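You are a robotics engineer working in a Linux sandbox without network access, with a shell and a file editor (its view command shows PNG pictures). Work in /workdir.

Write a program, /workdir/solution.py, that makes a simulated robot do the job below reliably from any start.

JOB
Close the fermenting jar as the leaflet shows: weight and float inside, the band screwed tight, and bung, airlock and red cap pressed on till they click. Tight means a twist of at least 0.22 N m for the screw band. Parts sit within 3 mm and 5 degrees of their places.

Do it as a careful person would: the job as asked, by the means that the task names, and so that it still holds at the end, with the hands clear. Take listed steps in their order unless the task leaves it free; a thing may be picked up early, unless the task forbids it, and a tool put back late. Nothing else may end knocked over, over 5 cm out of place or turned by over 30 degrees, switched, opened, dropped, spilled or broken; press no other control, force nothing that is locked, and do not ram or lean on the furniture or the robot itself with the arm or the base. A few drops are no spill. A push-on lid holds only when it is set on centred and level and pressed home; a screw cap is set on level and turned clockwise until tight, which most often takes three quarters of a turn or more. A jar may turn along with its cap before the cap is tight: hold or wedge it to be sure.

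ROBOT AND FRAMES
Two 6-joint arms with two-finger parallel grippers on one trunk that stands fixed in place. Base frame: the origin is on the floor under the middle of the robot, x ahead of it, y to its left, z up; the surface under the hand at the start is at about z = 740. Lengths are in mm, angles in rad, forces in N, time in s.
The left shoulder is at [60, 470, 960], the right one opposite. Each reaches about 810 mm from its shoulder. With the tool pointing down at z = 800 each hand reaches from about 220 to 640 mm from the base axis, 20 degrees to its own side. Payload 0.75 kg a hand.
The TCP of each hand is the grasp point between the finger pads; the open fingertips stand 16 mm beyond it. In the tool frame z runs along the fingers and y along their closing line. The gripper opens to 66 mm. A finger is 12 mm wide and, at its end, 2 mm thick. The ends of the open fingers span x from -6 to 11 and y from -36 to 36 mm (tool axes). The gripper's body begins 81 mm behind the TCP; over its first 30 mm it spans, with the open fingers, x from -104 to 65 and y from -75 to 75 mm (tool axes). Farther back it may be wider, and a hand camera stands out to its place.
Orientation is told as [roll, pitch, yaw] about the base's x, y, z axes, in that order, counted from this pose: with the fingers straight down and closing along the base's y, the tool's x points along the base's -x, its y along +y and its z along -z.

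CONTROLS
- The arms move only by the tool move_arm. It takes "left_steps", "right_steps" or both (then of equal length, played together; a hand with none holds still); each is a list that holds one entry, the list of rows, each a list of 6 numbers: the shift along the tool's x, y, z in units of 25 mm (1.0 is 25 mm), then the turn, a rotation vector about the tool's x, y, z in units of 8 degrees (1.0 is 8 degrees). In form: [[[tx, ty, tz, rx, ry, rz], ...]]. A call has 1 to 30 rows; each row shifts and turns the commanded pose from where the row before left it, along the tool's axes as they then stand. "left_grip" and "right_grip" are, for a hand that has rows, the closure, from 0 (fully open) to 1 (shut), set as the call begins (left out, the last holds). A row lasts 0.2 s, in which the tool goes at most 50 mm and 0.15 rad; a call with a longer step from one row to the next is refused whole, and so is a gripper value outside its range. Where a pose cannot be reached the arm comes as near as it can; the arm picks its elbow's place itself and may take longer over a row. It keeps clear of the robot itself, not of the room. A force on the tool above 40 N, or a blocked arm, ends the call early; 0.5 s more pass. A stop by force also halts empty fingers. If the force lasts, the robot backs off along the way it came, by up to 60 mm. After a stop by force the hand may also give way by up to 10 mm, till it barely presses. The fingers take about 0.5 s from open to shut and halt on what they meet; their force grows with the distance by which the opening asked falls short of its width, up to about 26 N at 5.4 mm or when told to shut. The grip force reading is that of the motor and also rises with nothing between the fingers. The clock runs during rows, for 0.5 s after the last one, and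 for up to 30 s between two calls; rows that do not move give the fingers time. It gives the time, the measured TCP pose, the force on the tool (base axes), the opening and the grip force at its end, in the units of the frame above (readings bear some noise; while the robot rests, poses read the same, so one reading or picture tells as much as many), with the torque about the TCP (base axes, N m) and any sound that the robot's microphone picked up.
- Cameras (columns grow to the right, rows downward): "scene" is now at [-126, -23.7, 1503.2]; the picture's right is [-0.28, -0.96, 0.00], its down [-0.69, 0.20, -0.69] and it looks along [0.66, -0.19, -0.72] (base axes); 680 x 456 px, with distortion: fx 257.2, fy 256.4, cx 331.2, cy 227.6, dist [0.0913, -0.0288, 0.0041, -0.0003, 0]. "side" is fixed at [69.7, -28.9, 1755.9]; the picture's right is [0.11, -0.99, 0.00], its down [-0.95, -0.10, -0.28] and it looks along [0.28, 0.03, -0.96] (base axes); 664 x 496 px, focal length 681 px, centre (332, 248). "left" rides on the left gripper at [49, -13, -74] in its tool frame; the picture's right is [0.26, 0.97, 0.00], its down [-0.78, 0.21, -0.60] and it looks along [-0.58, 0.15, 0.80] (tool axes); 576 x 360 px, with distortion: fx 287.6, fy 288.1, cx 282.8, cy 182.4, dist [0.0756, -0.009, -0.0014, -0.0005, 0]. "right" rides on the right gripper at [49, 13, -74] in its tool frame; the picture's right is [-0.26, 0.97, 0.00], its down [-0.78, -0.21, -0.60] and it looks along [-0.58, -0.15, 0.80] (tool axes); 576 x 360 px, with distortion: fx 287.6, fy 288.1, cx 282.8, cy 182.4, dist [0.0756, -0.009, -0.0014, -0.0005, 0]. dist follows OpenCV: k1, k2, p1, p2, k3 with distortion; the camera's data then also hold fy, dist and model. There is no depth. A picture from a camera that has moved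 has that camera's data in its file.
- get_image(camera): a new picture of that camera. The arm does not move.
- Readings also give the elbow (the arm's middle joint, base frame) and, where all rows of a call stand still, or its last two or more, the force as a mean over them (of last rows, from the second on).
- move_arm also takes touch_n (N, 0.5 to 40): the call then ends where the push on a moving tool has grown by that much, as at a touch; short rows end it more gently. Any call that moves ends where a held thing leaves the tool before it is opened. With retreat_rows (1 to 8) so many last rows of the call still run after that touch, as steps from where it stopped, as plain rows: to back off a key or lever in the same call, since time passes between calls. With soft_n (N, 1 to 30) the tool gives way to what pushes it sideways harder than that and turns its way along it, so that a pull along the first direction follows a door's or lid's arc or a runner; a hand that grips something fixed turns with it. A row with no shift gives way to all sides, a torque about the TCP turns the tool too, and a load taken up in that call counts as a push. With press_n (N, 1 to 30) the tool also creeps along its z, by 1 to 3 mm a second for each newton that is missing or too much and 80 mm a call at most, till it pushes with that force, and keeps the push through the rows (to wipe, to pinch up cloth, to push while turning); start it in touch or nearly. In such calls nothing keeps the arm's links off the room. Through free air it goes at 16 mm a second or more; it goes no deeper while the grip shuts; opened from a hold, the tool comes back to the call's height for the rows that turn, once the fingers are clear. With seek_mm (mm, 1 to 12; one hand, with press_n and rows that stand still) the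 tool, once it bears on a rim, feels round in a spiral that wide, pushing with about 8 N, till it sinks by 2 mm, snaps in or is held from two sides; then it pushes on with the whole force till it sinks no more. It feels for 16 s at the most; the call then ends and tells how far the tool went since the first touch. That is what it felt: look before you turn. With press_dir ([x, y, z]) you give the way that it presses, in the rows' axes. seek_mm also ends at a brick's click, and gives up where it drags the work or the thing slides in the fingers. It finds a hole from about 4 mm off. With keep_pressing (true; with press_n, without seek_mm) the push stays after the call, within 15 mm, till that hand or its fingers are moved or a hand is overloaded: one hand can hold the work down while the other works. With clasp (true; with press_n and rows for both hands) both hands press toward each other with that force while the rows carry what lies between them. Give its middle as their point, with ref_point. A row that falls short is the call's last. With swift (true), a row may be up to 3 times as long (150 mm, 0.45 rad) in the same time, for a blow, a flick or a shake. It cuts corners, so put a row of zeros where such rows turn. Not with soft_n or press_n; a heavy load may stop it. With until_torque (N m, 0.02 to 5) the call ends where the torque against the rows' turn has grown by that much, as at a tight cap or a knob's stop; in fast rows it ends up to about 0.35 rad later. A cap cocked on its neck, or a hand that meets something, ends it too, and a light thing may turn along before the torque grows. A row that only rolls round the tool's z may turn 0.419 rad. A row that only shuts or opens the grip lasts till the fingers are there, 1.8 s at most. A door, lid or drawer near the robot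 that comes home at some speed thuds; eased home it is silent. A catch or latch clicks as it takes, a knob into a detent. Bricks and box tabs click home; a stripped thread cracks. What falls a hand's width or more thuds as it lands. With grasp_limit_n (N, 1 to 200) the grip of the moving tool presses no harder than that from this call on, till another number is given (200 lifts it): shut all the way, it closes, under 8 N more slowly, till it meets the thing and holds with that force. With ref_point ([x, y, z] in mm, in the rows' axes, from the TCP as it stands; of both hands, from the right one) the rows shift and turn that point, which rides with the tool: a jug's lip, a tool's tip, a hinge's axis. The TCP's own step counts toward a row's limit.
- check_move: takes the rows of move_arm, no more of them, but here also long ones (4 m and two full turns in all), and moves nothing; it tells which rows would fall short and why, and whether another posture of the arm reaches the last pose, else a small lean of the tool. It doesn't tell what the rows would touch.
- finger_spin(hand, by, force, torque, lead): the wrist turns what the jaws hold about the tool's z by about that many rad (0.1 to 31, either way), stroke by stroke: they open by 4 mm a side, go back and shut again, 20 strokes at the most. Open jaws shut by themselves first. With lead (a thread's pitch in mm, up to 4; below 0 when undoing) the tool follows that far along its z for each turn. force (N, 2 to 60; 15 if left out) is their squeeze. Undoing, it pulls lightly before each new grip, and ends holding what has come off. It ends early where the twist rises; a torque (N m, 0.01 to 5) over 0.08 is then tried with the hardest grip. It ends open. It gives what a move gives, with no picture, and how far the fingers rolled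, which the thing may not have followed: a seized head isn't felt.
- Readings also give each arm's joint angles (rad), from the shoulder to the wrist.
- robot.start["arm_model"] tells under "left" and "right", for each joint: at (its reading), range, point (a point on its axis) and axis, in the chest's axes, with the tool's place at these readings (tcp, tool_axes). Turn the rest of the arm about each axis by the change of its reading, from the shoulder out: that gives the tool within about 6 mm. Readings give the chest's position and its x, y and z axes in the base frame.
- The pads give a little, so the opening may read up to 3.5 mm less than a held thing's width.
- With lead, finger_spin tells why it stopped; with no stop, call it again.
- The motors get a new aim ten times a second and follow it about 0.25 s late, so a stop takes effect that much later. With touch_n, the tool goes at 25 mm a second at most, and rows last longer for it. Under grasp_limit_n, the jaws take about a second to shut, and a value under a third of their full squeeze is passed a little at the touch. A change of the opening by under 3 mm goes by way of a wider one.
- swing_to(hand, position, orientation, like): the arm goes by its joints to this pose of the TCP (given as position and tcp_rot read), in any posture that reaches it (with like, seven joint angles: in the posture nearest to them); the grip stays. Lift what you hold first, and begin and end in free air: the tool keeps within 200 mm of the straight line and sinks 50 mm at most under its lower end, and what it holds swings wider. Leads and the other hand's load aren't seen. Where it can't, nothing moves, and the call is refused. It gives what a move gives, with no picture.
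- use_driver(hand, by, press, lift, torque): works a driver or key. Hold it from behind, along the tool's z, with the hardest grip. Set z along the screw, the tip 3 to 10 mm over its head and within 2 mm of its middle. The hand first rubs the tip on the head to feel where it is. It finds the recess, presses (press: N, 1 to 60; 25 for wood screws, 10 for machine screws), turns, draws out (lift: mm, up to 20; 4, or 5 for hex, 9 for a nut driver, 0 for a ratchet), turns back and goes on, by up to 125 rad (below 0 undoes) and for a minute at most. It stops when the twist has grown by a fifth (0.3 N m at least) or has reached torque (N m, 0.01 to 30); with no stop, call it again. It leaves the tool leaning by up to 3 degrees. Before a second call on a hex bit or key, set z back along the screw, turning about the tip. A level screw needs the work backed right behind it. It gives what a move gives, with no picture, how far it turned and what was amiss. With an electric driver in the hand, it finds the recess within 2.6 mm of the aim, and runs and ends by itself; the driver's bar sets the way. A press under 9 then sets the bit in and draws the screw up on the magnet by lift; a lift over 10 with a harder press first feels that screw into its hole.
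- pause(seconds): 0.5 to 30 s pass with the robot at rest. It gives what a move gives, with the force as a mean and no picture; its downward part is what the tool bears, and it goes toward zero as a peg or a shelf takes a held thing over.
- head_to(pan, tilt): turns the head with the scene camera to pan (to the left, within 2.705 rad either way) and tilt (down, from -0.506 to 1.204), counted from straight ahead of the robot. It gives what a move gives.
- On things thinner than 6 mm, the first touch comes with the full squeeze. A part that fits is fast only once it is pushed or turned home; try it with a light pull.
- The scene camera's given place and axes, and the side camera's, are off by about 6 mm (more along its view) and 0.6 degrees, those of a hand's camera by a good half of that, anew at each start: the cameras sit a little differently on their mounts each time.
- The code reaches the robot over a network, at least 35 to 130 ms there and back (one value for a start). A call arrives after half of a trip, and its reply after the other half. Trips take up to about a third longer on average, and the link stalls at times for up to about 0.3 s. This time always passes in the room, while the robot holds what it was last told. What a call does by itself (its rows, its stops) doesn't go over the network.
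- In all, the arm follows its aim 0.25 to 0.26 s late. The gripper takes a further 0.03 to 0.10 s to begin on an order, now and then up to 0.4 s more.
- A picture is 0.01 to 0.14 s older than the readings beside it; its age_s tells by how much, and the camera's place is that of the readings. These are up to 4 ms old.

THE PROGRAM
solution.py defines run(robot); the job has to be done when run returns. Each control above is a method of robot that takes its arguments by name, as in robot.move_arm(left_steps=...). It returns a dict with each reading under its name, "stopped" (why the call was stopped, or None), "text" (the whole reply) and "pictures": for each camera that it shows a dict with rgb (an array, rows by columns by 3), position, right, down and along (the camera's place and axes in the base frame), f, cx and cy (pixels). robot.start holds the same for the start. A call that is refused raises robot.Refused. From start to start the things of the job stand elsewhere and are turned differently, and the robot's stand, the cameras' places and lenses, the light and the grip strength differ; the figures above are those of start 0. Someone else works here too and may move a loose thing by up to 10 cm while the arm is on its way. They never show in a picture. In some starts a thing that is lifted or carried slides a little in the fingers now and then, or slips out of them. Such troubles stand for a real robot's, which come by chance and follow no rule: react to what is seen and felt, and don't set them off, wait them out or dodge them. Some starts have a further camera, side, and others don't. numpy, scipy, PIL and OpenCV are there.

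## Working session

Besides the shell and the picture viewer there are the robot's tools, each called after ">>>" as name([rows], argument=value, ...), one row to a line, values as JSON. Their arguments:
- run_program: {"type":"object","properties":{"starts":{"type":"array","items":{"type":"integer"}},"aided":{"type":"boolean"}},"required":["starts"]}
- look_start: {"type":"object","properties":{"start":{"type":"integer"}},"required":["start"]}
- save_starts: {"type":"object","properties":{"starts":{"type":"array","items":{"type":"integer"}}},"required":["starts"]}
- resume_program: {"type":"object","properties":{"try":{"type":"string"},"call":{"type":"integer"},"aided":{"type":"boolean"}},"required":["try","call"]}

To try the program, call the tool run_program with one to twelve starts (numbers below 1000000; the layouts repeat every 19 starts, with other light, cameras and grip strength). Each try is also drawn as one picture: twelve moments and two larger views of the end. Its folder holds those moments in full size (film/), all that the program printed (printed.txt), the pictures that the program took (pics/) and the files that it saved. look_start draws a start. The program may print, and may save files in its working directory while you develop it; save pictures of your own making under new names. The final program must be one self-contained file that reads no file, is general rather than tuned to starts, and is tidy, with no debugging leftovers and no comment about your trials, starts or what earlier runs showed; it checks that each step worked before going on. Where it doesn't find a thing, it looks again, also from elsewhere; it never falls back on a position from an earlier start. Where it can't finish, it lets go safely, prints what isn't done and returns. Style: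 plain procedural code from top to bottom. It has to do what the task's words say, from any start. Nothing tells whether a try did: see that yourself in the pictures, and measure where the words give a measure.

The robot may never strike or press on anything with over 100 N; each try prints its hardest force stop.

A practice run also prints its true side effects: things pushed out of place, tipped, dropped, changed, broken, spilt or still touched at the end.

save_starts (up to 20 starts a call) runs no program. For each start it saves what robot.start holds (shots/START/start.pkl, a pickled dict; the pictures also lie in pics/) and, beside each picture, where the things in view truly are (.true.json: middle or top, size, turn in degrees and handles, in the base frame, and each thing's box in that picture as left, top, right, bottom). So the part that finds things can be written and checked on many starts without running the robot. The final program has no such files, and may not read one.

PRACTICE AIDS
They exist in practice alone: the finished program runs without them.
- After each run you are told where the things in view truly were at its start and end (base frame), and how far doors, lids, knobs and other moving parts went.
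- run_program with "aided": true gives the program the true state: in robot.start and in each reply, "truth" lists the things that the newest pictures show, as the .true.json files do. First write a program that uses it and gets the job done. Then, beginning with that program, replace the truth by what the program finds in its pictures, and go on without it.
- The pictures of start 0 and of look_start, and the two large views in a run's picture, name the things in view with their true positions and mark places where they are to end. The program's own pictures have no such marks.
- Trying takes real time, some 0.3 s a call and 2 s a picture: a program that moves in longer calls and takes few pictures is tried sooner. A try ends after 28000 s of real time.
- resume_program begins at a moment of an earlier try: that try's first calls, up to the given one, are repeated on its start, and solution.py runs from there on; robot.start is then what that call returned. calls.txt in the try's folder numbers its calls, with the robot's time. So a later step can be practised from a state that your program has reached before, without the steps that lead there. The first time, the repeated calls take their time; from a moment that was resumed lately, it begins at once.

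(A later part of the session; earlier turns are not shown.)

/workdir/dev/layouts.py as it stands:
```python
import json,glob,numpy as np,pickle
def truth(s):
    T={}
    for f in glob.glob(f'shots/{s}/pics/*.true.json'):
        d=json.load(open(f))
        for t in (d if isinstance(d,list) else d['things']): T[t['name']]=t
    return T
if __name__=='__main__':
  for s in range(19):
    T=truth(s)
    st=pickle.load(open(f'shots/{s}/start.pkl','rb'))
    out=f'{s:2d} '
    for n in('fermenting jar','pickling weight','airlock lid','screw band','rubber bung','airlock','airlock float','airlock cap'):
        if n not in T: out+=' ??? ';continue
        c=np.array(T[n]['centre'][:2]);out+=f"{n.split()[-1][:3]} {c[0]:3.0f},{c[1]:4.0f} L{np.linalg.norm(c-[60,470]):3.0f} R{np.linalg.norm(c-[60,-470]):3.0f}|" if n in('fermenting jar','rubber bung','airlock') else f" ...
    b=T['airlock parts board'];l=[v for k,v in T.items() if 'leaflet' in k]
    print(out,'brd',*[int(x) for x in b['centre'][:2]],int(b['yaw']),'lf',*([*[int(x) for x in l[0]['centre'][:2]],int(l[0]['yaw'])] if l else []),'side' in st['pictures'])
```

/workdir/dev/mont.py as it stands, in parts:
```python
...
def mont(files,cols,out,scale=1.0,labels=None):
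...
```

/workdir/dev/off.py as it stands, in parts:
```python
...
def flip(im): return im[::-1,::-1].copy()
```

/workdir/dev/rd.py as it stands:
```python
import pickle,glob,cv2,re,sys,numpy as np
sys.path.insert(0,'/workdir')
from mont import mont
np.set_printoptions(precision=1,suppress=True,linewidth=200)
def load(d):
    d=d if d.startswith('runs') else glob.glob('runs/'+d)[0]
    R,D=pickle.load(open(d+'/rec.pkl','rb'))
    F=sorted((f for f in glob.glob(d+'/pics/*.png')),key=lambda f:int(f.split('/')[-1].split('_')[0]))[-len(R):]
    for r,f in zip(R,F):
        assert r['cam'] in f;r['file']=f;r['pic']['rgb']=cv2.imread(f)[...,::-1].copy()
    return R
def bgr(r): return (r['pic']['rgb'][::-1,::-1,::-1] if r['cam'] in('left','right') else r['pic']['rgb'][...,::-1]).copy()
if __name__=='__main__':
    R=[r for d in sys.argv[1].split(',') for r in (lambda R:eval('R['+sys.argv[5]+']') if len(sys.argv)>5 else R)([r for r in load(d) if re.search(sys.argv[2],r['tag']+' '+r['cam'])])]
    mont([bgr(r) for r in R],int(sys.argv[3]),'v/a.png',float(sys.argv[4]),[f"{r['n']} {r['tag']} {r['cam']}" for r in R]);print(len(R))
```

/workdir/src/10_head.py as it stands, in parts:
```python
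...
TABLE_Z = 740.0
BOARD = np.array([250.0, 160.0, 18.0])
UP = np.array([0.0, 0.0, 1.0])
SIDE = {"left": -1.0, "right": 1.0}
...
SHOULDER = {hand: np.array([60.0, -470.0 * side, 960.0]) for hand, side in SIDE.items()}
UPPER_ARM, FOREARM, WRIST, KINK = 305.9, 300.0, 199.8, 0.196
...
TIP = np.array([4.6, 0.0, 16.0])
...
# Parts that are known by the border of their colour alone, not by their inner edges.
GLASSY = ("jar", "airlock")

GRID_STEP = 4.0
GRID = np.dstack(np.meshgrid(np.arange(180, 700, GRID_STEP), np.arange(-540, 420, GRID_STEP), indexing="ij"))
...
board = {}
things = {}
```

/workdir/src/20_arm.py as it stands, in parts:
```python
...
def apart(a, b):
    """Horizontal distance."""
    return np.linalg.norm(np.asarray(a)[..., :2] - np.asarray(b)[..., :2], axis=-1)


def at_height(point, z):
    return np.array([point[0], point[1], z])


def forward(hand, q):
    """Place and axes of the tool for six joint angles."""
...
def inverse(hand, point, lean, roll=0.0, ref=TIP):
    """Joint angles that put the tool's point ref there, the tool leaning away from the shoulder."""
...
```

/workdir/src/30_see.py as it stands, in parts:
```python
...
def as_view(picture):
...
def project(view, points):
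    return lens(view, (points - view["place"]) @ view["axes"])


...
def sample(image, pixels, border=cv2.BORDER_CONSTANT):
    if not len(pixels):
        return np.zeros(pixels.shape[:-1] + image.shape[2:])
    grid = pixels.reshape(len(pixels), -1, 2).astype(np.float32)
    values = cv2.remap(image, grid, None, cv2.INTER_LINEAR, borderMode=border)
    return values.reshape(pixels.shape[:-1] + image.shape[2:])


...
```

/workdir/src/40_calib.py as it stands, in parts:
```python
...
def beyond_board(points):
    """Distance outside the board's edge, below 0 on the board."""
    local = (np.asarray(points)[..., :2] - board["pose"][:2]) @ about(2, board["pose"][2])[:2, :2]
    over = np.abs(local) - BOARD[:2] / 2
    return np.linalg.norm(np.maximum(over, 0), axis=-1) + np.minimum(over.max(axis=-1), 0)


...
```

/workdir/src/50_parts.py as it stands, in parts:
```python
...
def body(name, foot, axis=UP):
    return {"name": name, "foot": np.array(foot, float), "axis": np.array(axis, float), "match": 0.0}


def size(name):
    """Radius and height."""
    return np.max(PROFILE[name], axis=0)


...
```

```bash
cd /workdir && for f in dev/e7.py dev/e8.py dev/e17.py dev/e18.py; do echo "== $f"; cat $f; done | cut -c1-260 | head -90; ls runs/01[0-4]_start0 runs/027_start0
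```

```text
== dev/e7.py
def lower(h,z,step=3,n=25,lim=11):
    for i in range(n):
        e=z-tip(h)[0][2]
        if e>-0.5: break
        go(h,S['cmd'][h][0]+[0,0,max(e,-step)],mm=2);rep(h,'  low')
        if pose(h)[0][2]-S['cmd'][h][0][2]>lim: log('contact');break
def pick(h,n,zt,w,tilt,top):
    for k in range(3):
        p=tr(n);R=lean(azim(h,p),tilt)
        goto(h,[*p[:2],max(tip(h)[0][2],900)],R,grip=1-w/66);goto(h,p+[0,0,top+20]);descend(h,p+[0,0,top+5]);snap(h,n+' pre');snap('scene')
        if np.linalg.norm(tr(n)-p)<2: break
        goto(h,[*p[:2],900])
    descend(h,p+[0,0,zt],step=5);snap(h,n+' at');tr(n)
    go(h,grip=1.,still=4);rep(h,'grip',p);snap(h,n+' grip');tr(n)
    goto(h,p+[0,0,zt+40],mm=10);snap(h,n+' lift');tr(n);rep(h,'lift')
    assert S['last'][h+'_grip_width']>3
def place(h,o,n,ref,zt,entry,seat,tilt,w,lim=11):
    j=tr(ref);j[2]=0;p=tip(h)[0];z=entry+zt+30
    goto(h,[*p[:2],z]);goto(h,j+[0,0,z],lean(azim(h,j),tilt));aim=j.copy()
    for g in (15,8,3):
        descend(h,aim+[0,0,entry+zt+g]);snap(o,n+' obs');snap(h,n+' own');b=tr(n);aim[:2]=(tip(h)[0]+j-b)[:2]
        assert np.linalg.norm((j-b)[:2])<10
    lower(h,seat+zt,lim=lim);snap(o,n+' in');tr('jar',n)
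    go(h,pose(h)[0]-[0,0,3]);go(h,grip=1-w/66,still=3);rep(h,'open');go(h,S['cmd'][h][0]+[0,0,70],mm=8);snap(o,n+' done');snap(h,n+' done');tr('jar',n)
def run(robot):
  try:
    init(robot)
    park('left');park('right');j=tr('jar');a=azim('left',j)
    goto('left',j+[-150*np.cos(a),-150*np.sin(a),150],lean(a,0.3))
    h='right';t=0.42
    pick(h,'weight',14,30,t,26);place(h,'left','weight','jar',14,875,840,t,20)
    pick(h,'lid',12,40,t,18);place(h,'left','lid','jar',12,875,869,t,34)
    pick(h,'band',6,66,t,18);place(h,'left','band','jar',6,878,858,t,66,8)
  finally:
    dump()
== dev/e8.py
def run(robot):
  try:
    init(robot)
    h='left'
    go('right',pose('right')[0]+[-60,-150,-30]);snap('scene');j=tr('jar');a=azim(h,j)
    goto(h,tip(h)[0]+[0,0,60],lean(a,0.2));goto(h,j+[0,0,200],lean(a,0,0))
    for k in range(2):
        snap('right');j=tr('jar');R=lean(a,0,-2.9);off=R@[4.6,0,0]
        goto(h,j+[0,0,175],lean(a,0,0));goto(h,j+[0,0,175]+off,R)
        descend(h,j+off+[0,0,150]);descend(h,j+off+[0,0,130-2*k],step=5)
        go(h,grip=1.,still=3);rep(h,'grip',j);push(h,8);rep(h,'push',j);snap('right','grip');tr('jar','band')
        for i in range(7 if k==0 else 28):
            if k and i in(16,20,24): push(h,7);log('push')
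            r=go(h,None,S['cmd'][h][1]@rot('z',0.2 if k else 0.8),rad=0.05 if k else 0.1,still=2);rep(h,'turn',j);log(r['left_wrist_torque'][2],r['left_joint angles'][6]);snap('right','turn');tr('jar','band');upright()
            if r['stopped']: break
        go(h,*pose(h));rep(h,'unload',j);go(h,grip=0.,still=2);rep(h,'open',j);ascend(h,25);snap('right','up');tr('jar','band');upright()
  finally:
    dump()
== dev/e17.py
KP=np.array([60,265,250,90,270,10.])
def qof(h):
    q=np.delete(S['last'][h+'_joint angles'],2);p,R,J=fk(h,q,True)[:3]
    return q+np.linalg.pinv(J[:3])@(pose(h)[0]-p)
def wound(h):
    r=S['last'];J=fk(h,qof(h),True)[2]
    return J.T@np.r_[np.array(r.get(h+'_mean force',r[h+'_wrist_force']))/1000,r[h+'_wrist_torque']]/KP
def jstep(h,d,still=3,wig=0):
    a=qof(h)+wound(h);rows=rows_to(*fk(h,a),*fk(h,a+d))
    if wig: rows[0][5]+=wig;rows+=[[0,0,0,0,0,-wig]]
    return note(S['robot'].move_arm(**{h+'_steps':[rows+[[0.]*6]*still]}))
def run(robot):
    init(robot);park('left');h='right'
    log([k for k in S['last']])
    for p,t in(([330,60,930],0.6),):
        go(h,[330,-200,1000],lean(azim(h,p),t));go(h,p)
        def L(tag):
            q=qof(h);u=wound(h);log(tag,round(S['last']['clock'],1),'q',((q-q0)*1e3).round(1),'u',(u*1e3).round(1),'aim',((q+u-q0)*1e3).round(1),'p',(pose(h)[0]-p).round(1))
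        q0=ik(h,*S['cmd'][h]);L('arr')
        for s in(2,4,8,16,30): note(robot.pause(seconds=s));L('wait')
        for wig in(0,0.16):
            for i in range(8): jstep(h,np.array([0,.0005,0,0,0,0]),wig=wig);L(f'sh .5 {wig}')
            for i in range(8): jstep(h,np.array([0,-.0005,0,0,0,0]),wig=wig);L(f'sh -.5 {wig}')
        for j in range(6):
            for d in(.03,-.06,.03): jstep(h,np.eye(6)[j]*d);L(f'j{j} {d}')
== dev/e18.py
def qof(h):
    q=np.delete(S['last'][h+'_joint angles'],2);p,R,J=fk(h,q,True)[:3]
    return q+np.linalg.pinv(J[:3])@(pose(h)[0]-p)
def swing(h,q):
    p,R=fk(h,q);t=time.time()
    r=note(S['robot'].swing_to(hand=h,position=p.tolist(),orientation=Rot.from_matrix(R@DOWN).as_euler('xyz').tolist(),like=np.insert(q,2,0).tolist()))
    S['cmd'][h]=p,R;S['dt']=time.time()-t;return r
def run(robot):
runs/010_start0:
calls.txt
film
film.png
log.txt
pics
printed.txt
rec.pkl
solution.py

runs/011_start0:
calls.txt
film
film.png
log.txt
pics
printed.txt
rec.pkl
solution.py

runs/012_start0:
calls.txt
film
film.png
log.txt
pics
printed.txt
rec.pkl
solution.py

runs/013_start0:
calls.txt
film
film.png
log.txt
pics
printed.txt
rec.pkl
solution.py

runs/014_start0:
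calls.txt
film
film.png
log.txt
pics
printed.txt
rec.pkl
solution.py

runs/027_start0:
calls.txt
film
film.png
log.txt
pics
printed.txt
rec.pkl
solution.py
```

```bash
cd /workdir && python3 - <<'EOF'
s=open('src/10_head.py').read()
s=s.replace("GRID_STEP = 4.0",'''JAR_RADIUS, JAR_HEIGHT = 35.0, 135.0

ORDER = ("weight", "lid", "band", "bung", "airlock", "float", "cap")
# What each part sits on, how high its foot then is over that one's foot, how much higher it
# first touches, and how far it may lie to the side and tilt when it is seated.
SEAT = {"weight": ("jar", 99, 36, 2.0, 0.02), "lid": ("jar", 129, 6, 0.5, 0.01),
        "band": ("lid", -2, 11, 0.4, 0.01), "bung": ("lid", 6, 12, 0.4, 0.01),
        "airlock": ("bung", 12, 12, 0.4, 0.02), "float": ("airlock", 29, 47, 1.5, 0.03),
        "cap": ("airlock", 69, 7, 1.5, 0.03)}
THREAD_TRAVEL = 5.0
# Height of the fingertips over the part's foot, width when held, opening on the way in, squeeze.
GRASP = {"jar": (119, 56, 66, 200), "weight": (18, 13.5, 30, 200), "lid": (13, 22, 40, 200),
         "band": (7, 62, 66, 200), "bung": (16, 23, 40, 200), "airlock": (38, 31, 50, 9),
         "float": (33, 23, 40, 200), "cap": (5.5, 36.5, 54, 200)}
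LEANS = {"weight": (0.25, 0.15, 0.35, 0.45), "airlock": (0.6, 0.5, 0.7, 0.8, 0.9)}
USUAL_LEANS = (0.5, 0.4, 0.6, 0.3, 0.7, 0.2, 0.8, 0.9)
# Points of the gripper's body and fingers, in tool axes.
HAND = np.array([(x, y, z) for x in (-104, -62, -20, 22, 65) for y in (-75, -38, 0, 38, 75) for z in (-81, -111)]
                + [(x, y, z) for z in (-30, -55) for x in (-20, 20) for y in (-50, 50)]
                + [(50, y, z) for y in (-35, 35) for z in (-150, -200)])

GRID_STEP = 4.0''').replace('GLASSY = ("jar", "airlock")\n\nJAR','GLASSY = ("jar", "airlock")\nJAR').replace("things = {}\n","things = {}\ndone = []\n")
open('src/10_head.py','w').write(s)
EOF
cat > src/60_plan.py <<'EOF'

# ---------------------------------------------------------------- choosing hands and the jar's place

def level(name):
    """Height of a seated part's foot over the jar's foot."""
    if name == "jar":
        return 0.0
    return level(SEAT[name][0]) + SEAT[name][1] - THREAD_TRAVEL * (name == "band" and "screwed" in done)


def fitted():
    return [name for name in ORDER if name in done]


def loose():
    return [name for name in ORDER if name not in done]


def stack():
    """The jar and the parts on it, as they ought to stand."""
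    return [body(name, things["jar"]["foot"] + level(name) * UP) for name in ["jar", *fitted()]]


def stack_top(names):
    return TABLE_Z + max([JAR_HEIGHT] + [level(name) + size(name)[1] for name in names])


def spare_reach(hand, places, z, lean):
    """How far the arm is from being too straight or too folded with its fingertips there."""
    length = WRIST + TIP[2]
    wrist = np.hypot(apart(places, SHOULDER[hand]) - length * np.sin(lean), z + length * np.cos(lean) - SHOULDER[hand][2])
    return np.minimum(590 - wrist, wrist - 230)


def room(hand, tip, lean, places, radius, top):
    """The gap between the hand and upright cylinders standing at those places."""
    place, axes = forward(hand, inverse(hand, tip, lean))
    points = place + HAND @ axes.T
    return np.maximum(apart(np.asarray(places)[..., None, :], points) - radius, points[:, 2] - top).min(axis=-1)


def room_among(hand, tip, lean, name):
    gaps = [room(hand, tip, lean, things[other]["foot"], size(other)[0], things[other]["foot"][2] + size(other)[1])
            for other in loose() if other != name]
    return min(gaps, default=99.0)


def ways(name, places):
    """How easily each hand and lean brings the part to a jar at each of those places."""
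    tip = things[name]["foot"] + GRASP[name][0] * UP
    top = stack_top(ORDER[:ORDER.index(name)])
    ease = {}
    for hand in SIDE:
        for rank, lean in enumerate(LEANS.get(name, USUAL_LEANS)):
            at_part = min(spare_reach(hand, tip, tip[2] + 50, lean), room_among(hand, tip, lean, name) + 15, 35)
            at_jar = np.minimum(spare_reach(hand, places, top + GRASP[name][0] + 20, lean),
                                room(hand, tip, lean, places, JAR_RADIUS, top) + 10)
            ease[hand, lean] = np.minimum(at_part, at_jar) - 1.5 * rank
    return ease


def screwing_ease(hand, places):
    return np.minimum(spare_reach(hand, places, TABLE_Z + JAR_HEIGHT + 25, 0.0), 40)


def gap_on_table(places):
    """The gap between a jar at those places and the board and the loose parts."""
    gaps = [apart(places, things[name]["foot"]) - size(name)[0] - 10 for name in loose()]
    return np.min([beyond_board(places), *gaps], axis=0) - JAR_RADIUS


def best_place():
    """Where the jar should stand for the remaining steps, and the hand and lean that take it there."""
    jar = things["jar"]["foot"]
    places = np.vstack([jar[:2], GRID[::2, ::2].reshape(-1, 2)])
    known = np.array([jar[:2], board["pose"][:2], *[things[name]["foot"][:2] for name in loose()]])
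    path = gap_on_table(jar[:2] + np.linspace(0, 1, 20)[:, None, None] * (places - jar[:2]))
    free = ((path.min(axis=0) >= min(path[0, 0], 8)) & (path[-1] > 14) & (apart(places, jar) > 25)
            & (places > known.min(axis=0) - [0, 60]).all(axis=1) & (places < known.max(axis=0) + [0, 60]).all(axis=1))
    places = places[free | (apart(places, jar) == 0)]
    eases = [np.max(list(ways(name, places).values()), axis=0) for name in loose()]
    if "tight" not in done:
        eases.append(np.maximum(*[screwing_ease(hand, places) for hand in SIDE]))
    merit = np.min(eases, axis=0) + 0.3 * np.mean(eases, axis=0) - 0.04 * apart(places, jar)
    z = TABLE_Z + JAR_HEIGHT
    choices = [(merit[0] + 6, jar, None, None)]
    for k in np.argsort(-merit[1:])[:150] + 1:
        for hand in SIDE:
            for lean in (0.5, 0.65, 0.8):
                ends = [at_height(end, z - 16) for end in (jar, places[k])]
                ease = min(min(spare_reach(hand, end, z, lean), room_among(hand, end, lean, "jar") + 15) for end in ends)
                cost = 2 * max(25 - ease, 0) + lean + apart(jar, SHOULDER[hand]) / 1000
                choices.append((merit[k] - cost, at_height(places[k], jar[2]), hand, lean))
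    return max(choices, key=lambda choice: choice[0])[1:]

EOF
cat > dev/tp.py <<'EOF'
exec(open('dev/off.py').read())
exec(open('dev/layouts.py').read().split("if __name__")[0])
H=dict(jar=135,weight=26,lid=18,band=18,bung=24,airlock=76,float=41,cap=12);I=[]
for s in range(19):
    T={k.split()[-1]:v for k,v in truth(s).items()};board['pose']=np.r_[T['board']['centre'][:2],np.radians(T['board']['yaw'])]
    for n in H: things[n]=body(n,np.array(T[n]['centre'])-H[n]/2*UP)
    t=time.time();p,h,l=best_place();o=f"{s:2d} {things['jar']['foot'][:2].astype(int)}->{p[:2].astype(int)} {str(h)[0]}{l} {time.time()-t:.1f}s scr {screwing_ease('left',p):.0f}/{screwing_ease('right',p):.0f}"
    for n in ORDER: w=ways(n,p);k=max(w,key=w.get);o+=f" |{n[:3]} {k[0][0]}{k[1]} {w[k]:.0f}"
    print(o)
EOF
python3 dev/tp.py
```

```text
 0 [335 107]->[300  84] l0.5 1.2s scr 40/-34 |wei r0.35 32 |lid r0.5 33 |ban r0.5 30 |bun r0.3 15 |air l0.6 34 |flo r0.5 33 |cap r0.5 26
 1 [531 176]->[532 228] l0.5 1.2s scr 37/-267 |wei l0.25 35 |lid l0.5 35 |ban l0.5 28 |bun l0.5 35 |air l0.5 32 |flo l0.5 35 |cap l0.7 8
 2 [481  71]->[364  44] l0.5 1.2s scr 40/-27 |wei r0.35 26 |lid r0.6 28 |ban r0.4 26 |bun r0.3 26 |air l0.8 30 |flo r0.5 35 |cap r0.5 35
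 3 [375 161]->[340  52] l0.5 1.3s scr 40/-23 |wei r0.25 27 |lid r0.5 35 |ban r0.4 26 |bun l0.5 35 |air r0.7 32 |flo r0.5 35 |cap r0.4 32
 4 [337  65]->[316  28] l0.5 1.3s scr 40/9 |wei r0.15 33 |lid r0.5 35 |ban r0.5 35 |bun r0.5 35 |air r0.9 12 |flo r0.3 24 |cap r0.2 12
 5 [434 244]->[292  84] l0.5 1.2s scr 40/-30 |wei l0.45 30 |lid r0.5 35 |ban r0.4 26 |bun r0.6 23 |air l0.6 35 |flo r0.5 35 |cap r0.4 24
 6 [432  89]->[308  12] l0.5 1.2s scr 40/26 |wei r0.35 32 |lid r0.5 35 |ban r0.5 29 |bun r0.2 28 |air r0.6 35 |flo r0.5 35 |cap r0.2 28
 7 [467 195]->[340 188] l0.5 1.3s scr 40/-142 |wei l0.15 24 |lid l0.2 28 |ban l0.4 30 |bun l0.5 35 |air r0.9 22 |flo l0.5 35 |cap l0.6 22
 8 [403 103]->[332  84] l0.5 1.2s scr 40/-47 |wei r0.45 30 |lid r0.5 30 |ban r0.5 29 |bun r0.5 35 |air r0.6 35 |flo r0.6 32 |cap r0.5 32
 9 [357  11]->[357  11] NNone 1.2s scr 22/4 |wei r0.25 30 |lid r0.5 35 |ban r0.3 28 |bun r0.4 25 |air l0.9 -13 |flo r0.5 35 |cap r0.3 30
10 [479 200]->[316  92] l0.5 1.3s scr 40/-47 |wei r0.45 30 |lid r0.5 29 |ban r0.5 29 |bun r0.5 32 |air r0.6 35 |flo r0.6 32 |cap r0.5 32
11 [396 228]->[308  76] l0.5 1.2s scr 40/-30 |wei l0.45 30 |lid r0.5 35 |ban r0.4 30 |bun r0.6 22 |air r0.6 35 |flo r0.5 35 |cap r0.4 23
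12 [440  88]->[364  36] l0.5 1.3s scr 38/-21 |wei r0.25 29 |lid r0.5 30 |ban r0.3 28 |bun r0.5 35 |air r0.7 32 |flo r0.5 35 |cap r0.4 34
13 [395 173]->[332  84] l0.5 1.3s scr 40/-47 |wei r0.45 30 |lid r0.5 35 |ban r0.5 35 |bun l0.5 35 |air r0.6 35 |flo r0.6 32 |cap r0.5 32
14 [377  96]->[332  -4] l0.5 1.2s scr 22/28 |wei r0.35 27 |lid r0.5 35 |ban r0.4 26 |bun r0.5 35 |air l0.6 25 |flo r0.5 35 |cap r0.3 30
15 [415 115]->[364  44] l0.5 1.3s scr 40/-27 |wei r0.35 32 |lid r0.5 35 |ban r0.5 28 |bun l0.5 35 |air r0.6 35 |flo r0.5 35 |cap r0.4 26
16 [495  36]->[476  60] l0.5 0.7s scr -15/-102 |wei l0.25 35 |lid l0.5 34 |ban l0.5 29 |bun r0.7 24 |air r0.5 -16 |flo l0.5 35 |cap l0.6 8
17 [408 171]->[340 124] l0.5 1.2s scr 40/-85 |wei l0.15 29 |lid r0.6 28 |ban r0.6 32 |bun r0.5 14 |air r0.7 27 |flo l0.5 35 |cap l0.9 15
18 [534 166]->[412  52] l0.5 1.2s scr 22/-59 |wei r0.45 30 |lid r0.5 35 |ban r0.5 35 |bun l0.8 26 |air r0.6 35 |flo r0.7 29 |cap r0.6 23
```

```bash
cd /workdir && cat > /tmp/te.py <<'EOF'
exec(open('dev/off.py').read())
GRID=np.dstack(np.meshgrid(np.arange(60,800,4.),np.arange(-660,600,4.),indexing='ij'));I=[]
for s in range(19):
    st=pickle.load(open(f'shots/{s}/start.pkl','rb'));v=as_view(st['pictures']['side'])
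    im=sample(v['image'],project(v,np.dstack([GRID,GRID[...,0]*0+740]))).astype(np.uint8)[...,::-1].copy()
    for x in(200,300): im[int((x-60)/4),::3]=(0,0,255)
    I.append(flip(im))
mont(I,5,'v/a.png',1.1)
EOF
python3 /tmp/te.py
```

```text
(no output)
```

View /workdir/v/a.png

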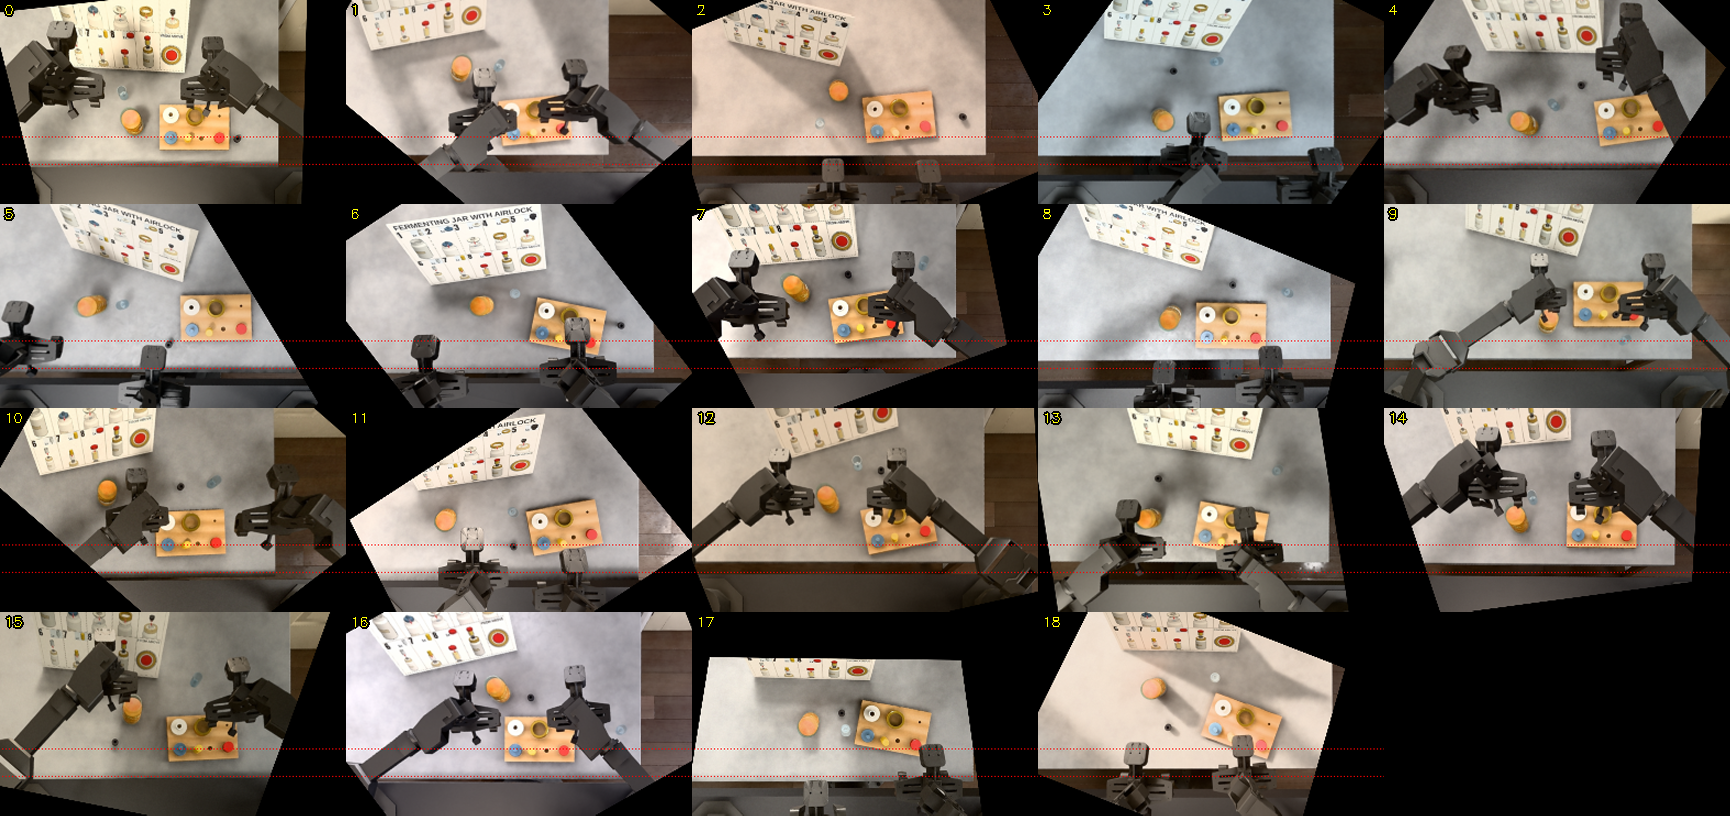

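```bash
cd /workdir && python3 - <<'EOF'
s=open('src/60_plan.py').read()
s=s[:s.index("def gap_on_table")].replace("wrist - 230","wrist - 175")+'''def hurdle(places, gap):
    """Height of what stands within that gap of a jar at those places."""
    heights = [(things[name]["foot"][2] - TABLE_Z + size(name)[1])
               * (apart(places, things[name]["foot"]) < JAR_RADIUS + size(name)[0] + gap + 10) for name in loose()]
    return np.max([BOARD[2] * (beyond_board(places) < JAR_RADIUS + gap), *heights], axis=0)


def best_place():
    """Where the jar should stand for the remaining steps, and the hand and lean that take it there."""
    jar = things["jar"]["foot"]
    corners = np.array([jar[:2] + [0, 60], board["pose"][:2] + [-60, 0], board["pose"][:2] + [60, 300]])
    places = GRID[::2, ::2].reshape(-1, 2)
    places = places[((places > corners.min(axis=0)) & (places < corners.max(axis=0))).all(axis=1)]
    places = np.vstack([jar[:2], places[(hurdle(places, 14) == 0) & (apart(places, jar) > 25)]])
    lifts = hurdle(np.linspace(jar[:2], places, 20), 8).max(axis=0)
    eases = [np.max(list(ways(name, places).values()), axis=0) for name in loose()]
    if "tight" not in done:
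        eases.append(np.maximum(*[screwing_ease(hand, places) for hand in SIDE]))
    merit = np.min(eases, axis=0) + 0.3 * np.mean(eases, axis=0) - 0.04 * apart(places, jar) - 0.08 * lifts
    z = TABLE_Z + GRASP["jar"][0]
    choices = [(merit[0] + 8, jar, None, None)]
    for k in np.argsort(-merit[1:])[:100] + 1:
        for hand in SIDE:
            for lean in (0.5, 0.65, 0.8):
                ease = min(min(spare_reach(hand, end, z + lifts[k] + 30, lean),
                               room_among(hand, at_height(end, z), lean, "jar") + 15) for end in (jar, places[k]))
                cost = 2 * max(20 - ease, 0) + lean + apart(jar, SHOULDER[hand]) / 1000
                choices.append((merit[k] - cost, at_height(places[k], jar[2]), hand, lean))
    return max(choices, key=lambda choice: choice[0])[1:]

'''
open('src/60_plan.py','w').write(s)
s=open('src/10_head.py').read()
s=s.replace('''LEANS = {"weight": (0.25, 0.15, 0.35, 0.45), "airlock": (0.6, 0.5, 0.7, 0.8, 0.9)}
USUAL_LEANS = (0.5, 0.4, 0.6, 0.3, 0.7, 0.2, 0.8, 0.9)''','''# The tool's leans, the best first. With the weight the fingers have to enter the jar's neck.
LEANS = (0.5, 0.6, 0.4, 0.7, 0.3, 0.8, 0.2, 0.9)
STEEP_LEANS = (0.25, 0.15, 0.35, 0.45)''')
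open('src/10_head.py','w').write(s)
s=open('src/60_plan.py').read().replace('LEANS.get(name, USUAL_LEANS)','STEEP_LEANS if name == "weight" else LEANS')
open('src/60_plan.py','w').write(s)
EOF
python3 dev/tp.py
```

```text
 0 [335 107]->[300  84] l0.5 0.8s scr 40/-34 |wei r0.35 32 |lid r0.5 33 |ban r0.5 30 |bun r0.4 32 |air l0.5 34 |flo r0.6 34 |cap r0.5 35
 1 [531 176]->[308 180] l0.5 0.8s scr 40/-123 |wei l0.25 35 |lid l0.5 35 |ban l0.5 28 |bun l0.2 26 |air l0.5 35 |flo l0.5 35 |cap r0.9 24
 2 [481  71]->[420  68] l0.5 0.8s scr 28/-76 |wei l0.25 35 |lid r0.6 30 |ban r0.5 25 |bun r0.6 34 |air l0.7 30 |flo l0.6 34 |cap r0.7 30
 3 [375 161]->[340 116] l0.5 0.9s scr 40/-78 |wei l0.45 30 |lid r0.6 30 |ban r0.5 25 |bun l0.5 35 |air r0.7 30 |flo l0.7 30 |cap r0.7 30
 4 [337  65]->[337  65] NNone 0.8s scr 40/-32 |wei r0.35 26 |lid r0.5 35 |ban r0.5 35 |bun r0.5 35 |air r0.7 29 |flo r0.5 34 |cap r0.4 21
 5 [434 244]->[340  60] l0.5 0.9s scr 40/-29 |wei r0.35 26 |lid r0.5 35 |ban r0.5 26 |bun r0.6 26 |air l0.6 26 |flo r0.5 35 |cap r0.5 35
 6 [432  89]->[372  60] l0.5 0.8s scr 40/-44 |wei r0.45 30 |lid r0.5 35 |ban r0.5 29 |bun r0.5 32 |air r0.5 32 |flo r0.6 34 |cap r0.5 30
 7 [467 195]->[324 188] l0.5 0.8s scr 40/-136 |wei l0.15 27 |lid l0.4 31 |ban l0.4 28 |bun l0.5 35 |air r0.9 24 |flo l0.5 35 |cap l0.6 23
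 8 [403 103]->[403 103] NNone 0.8s scr 40/-96 |wei l0.25 28 |lid r0.6 28 |ban r0.6 27 |bun r0.7 26 |air r0.7 30 |flo l0.5 35 |cap r0.8 28
 9 [357  11]->[357  11] NNone 0.8s scr 22/4 |wei r0.25 30 |lid r0.5 35 |ban r0.3 26 |bun r0.4 24 |air r0.5 35 |flo r0.5 35 |cap r0.5 30
10 [479 200]->[372  76] l0.5 0.9s scr 40/-58 |wei r0.45 30 |lid r0.5 32 |ban r0.5 29 |bun r0.5 32 |air r0.6 34 |flo r0.7 30 |cap r0.6 34
11 [396 228]->[332 108] l0.5 0.8s scr 40/-68 |wei l0.45 30 |lid r0.5 35 |ban r0.5 28 |bun r0.5 33 |air r0.6 34 |flo r0.7 30 |cap r0.6 32
12 [440  88]->[440  88] NNone 0.8s scr 29/-103 |wei l0.25 34 |lid l0.5 28 |ban r0.6 20 |bun r0.7 30 |air r0.8 28 |flo l0.6 34 |cap r0.8 18
13 [395 173]->[316 132] l0.5 0.8s scr 40/-82 |wei l0.15 34 |lid l0.5 35 |ban r0.6 34 |bun l0.5 35 |air r0.7 30 |flo l0.5 35 |cap r0.7 30
14 [377  96]->[332 100] l0.5 0.8s scr 40/-61 |wei l0.45 30 |lid r0.5 35 |ban r0.5 26 |bun r0.5 35 |air r0.5 30 |flo r0.7 30 |cap r0.6 34
15 [415 115]->[396  76] l0.5 0.8s scr 40/-70 |wei l0.25 35 |lid r0.5 35 |ban r0.5 28 |bun l0.5 35 |air r0.6 34 |flo l0.5 35 |cap r0.6 30
16 [495  36]->[372  76] l0.5 0.9s scr 40/-58 |wei r0.45 30 |lid r0.5 35 |ban r0.5 31 |bun r0.5 35 |air r0.5 33 |flo l0.5 35 |cap r0.6 34
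17 [408 171]->[340 124] l0.5 0.8s scr 40/-85 |wei l0.15 29 |lid r0.6 30 |ban r0.6 34 |bun r0.5 14 |air r0.7 25 |flo l0.5 35 |cap r0.7 30
18 [534 166]->[404  52] l0.5 0.8s scr 27/-54 |wei r0.45 30 |lid r0.5 35 |ban r0.5 35 |bun l0.9 24 |air r0.6 34 |flo r0.6 33 |cap r0.6 34
```

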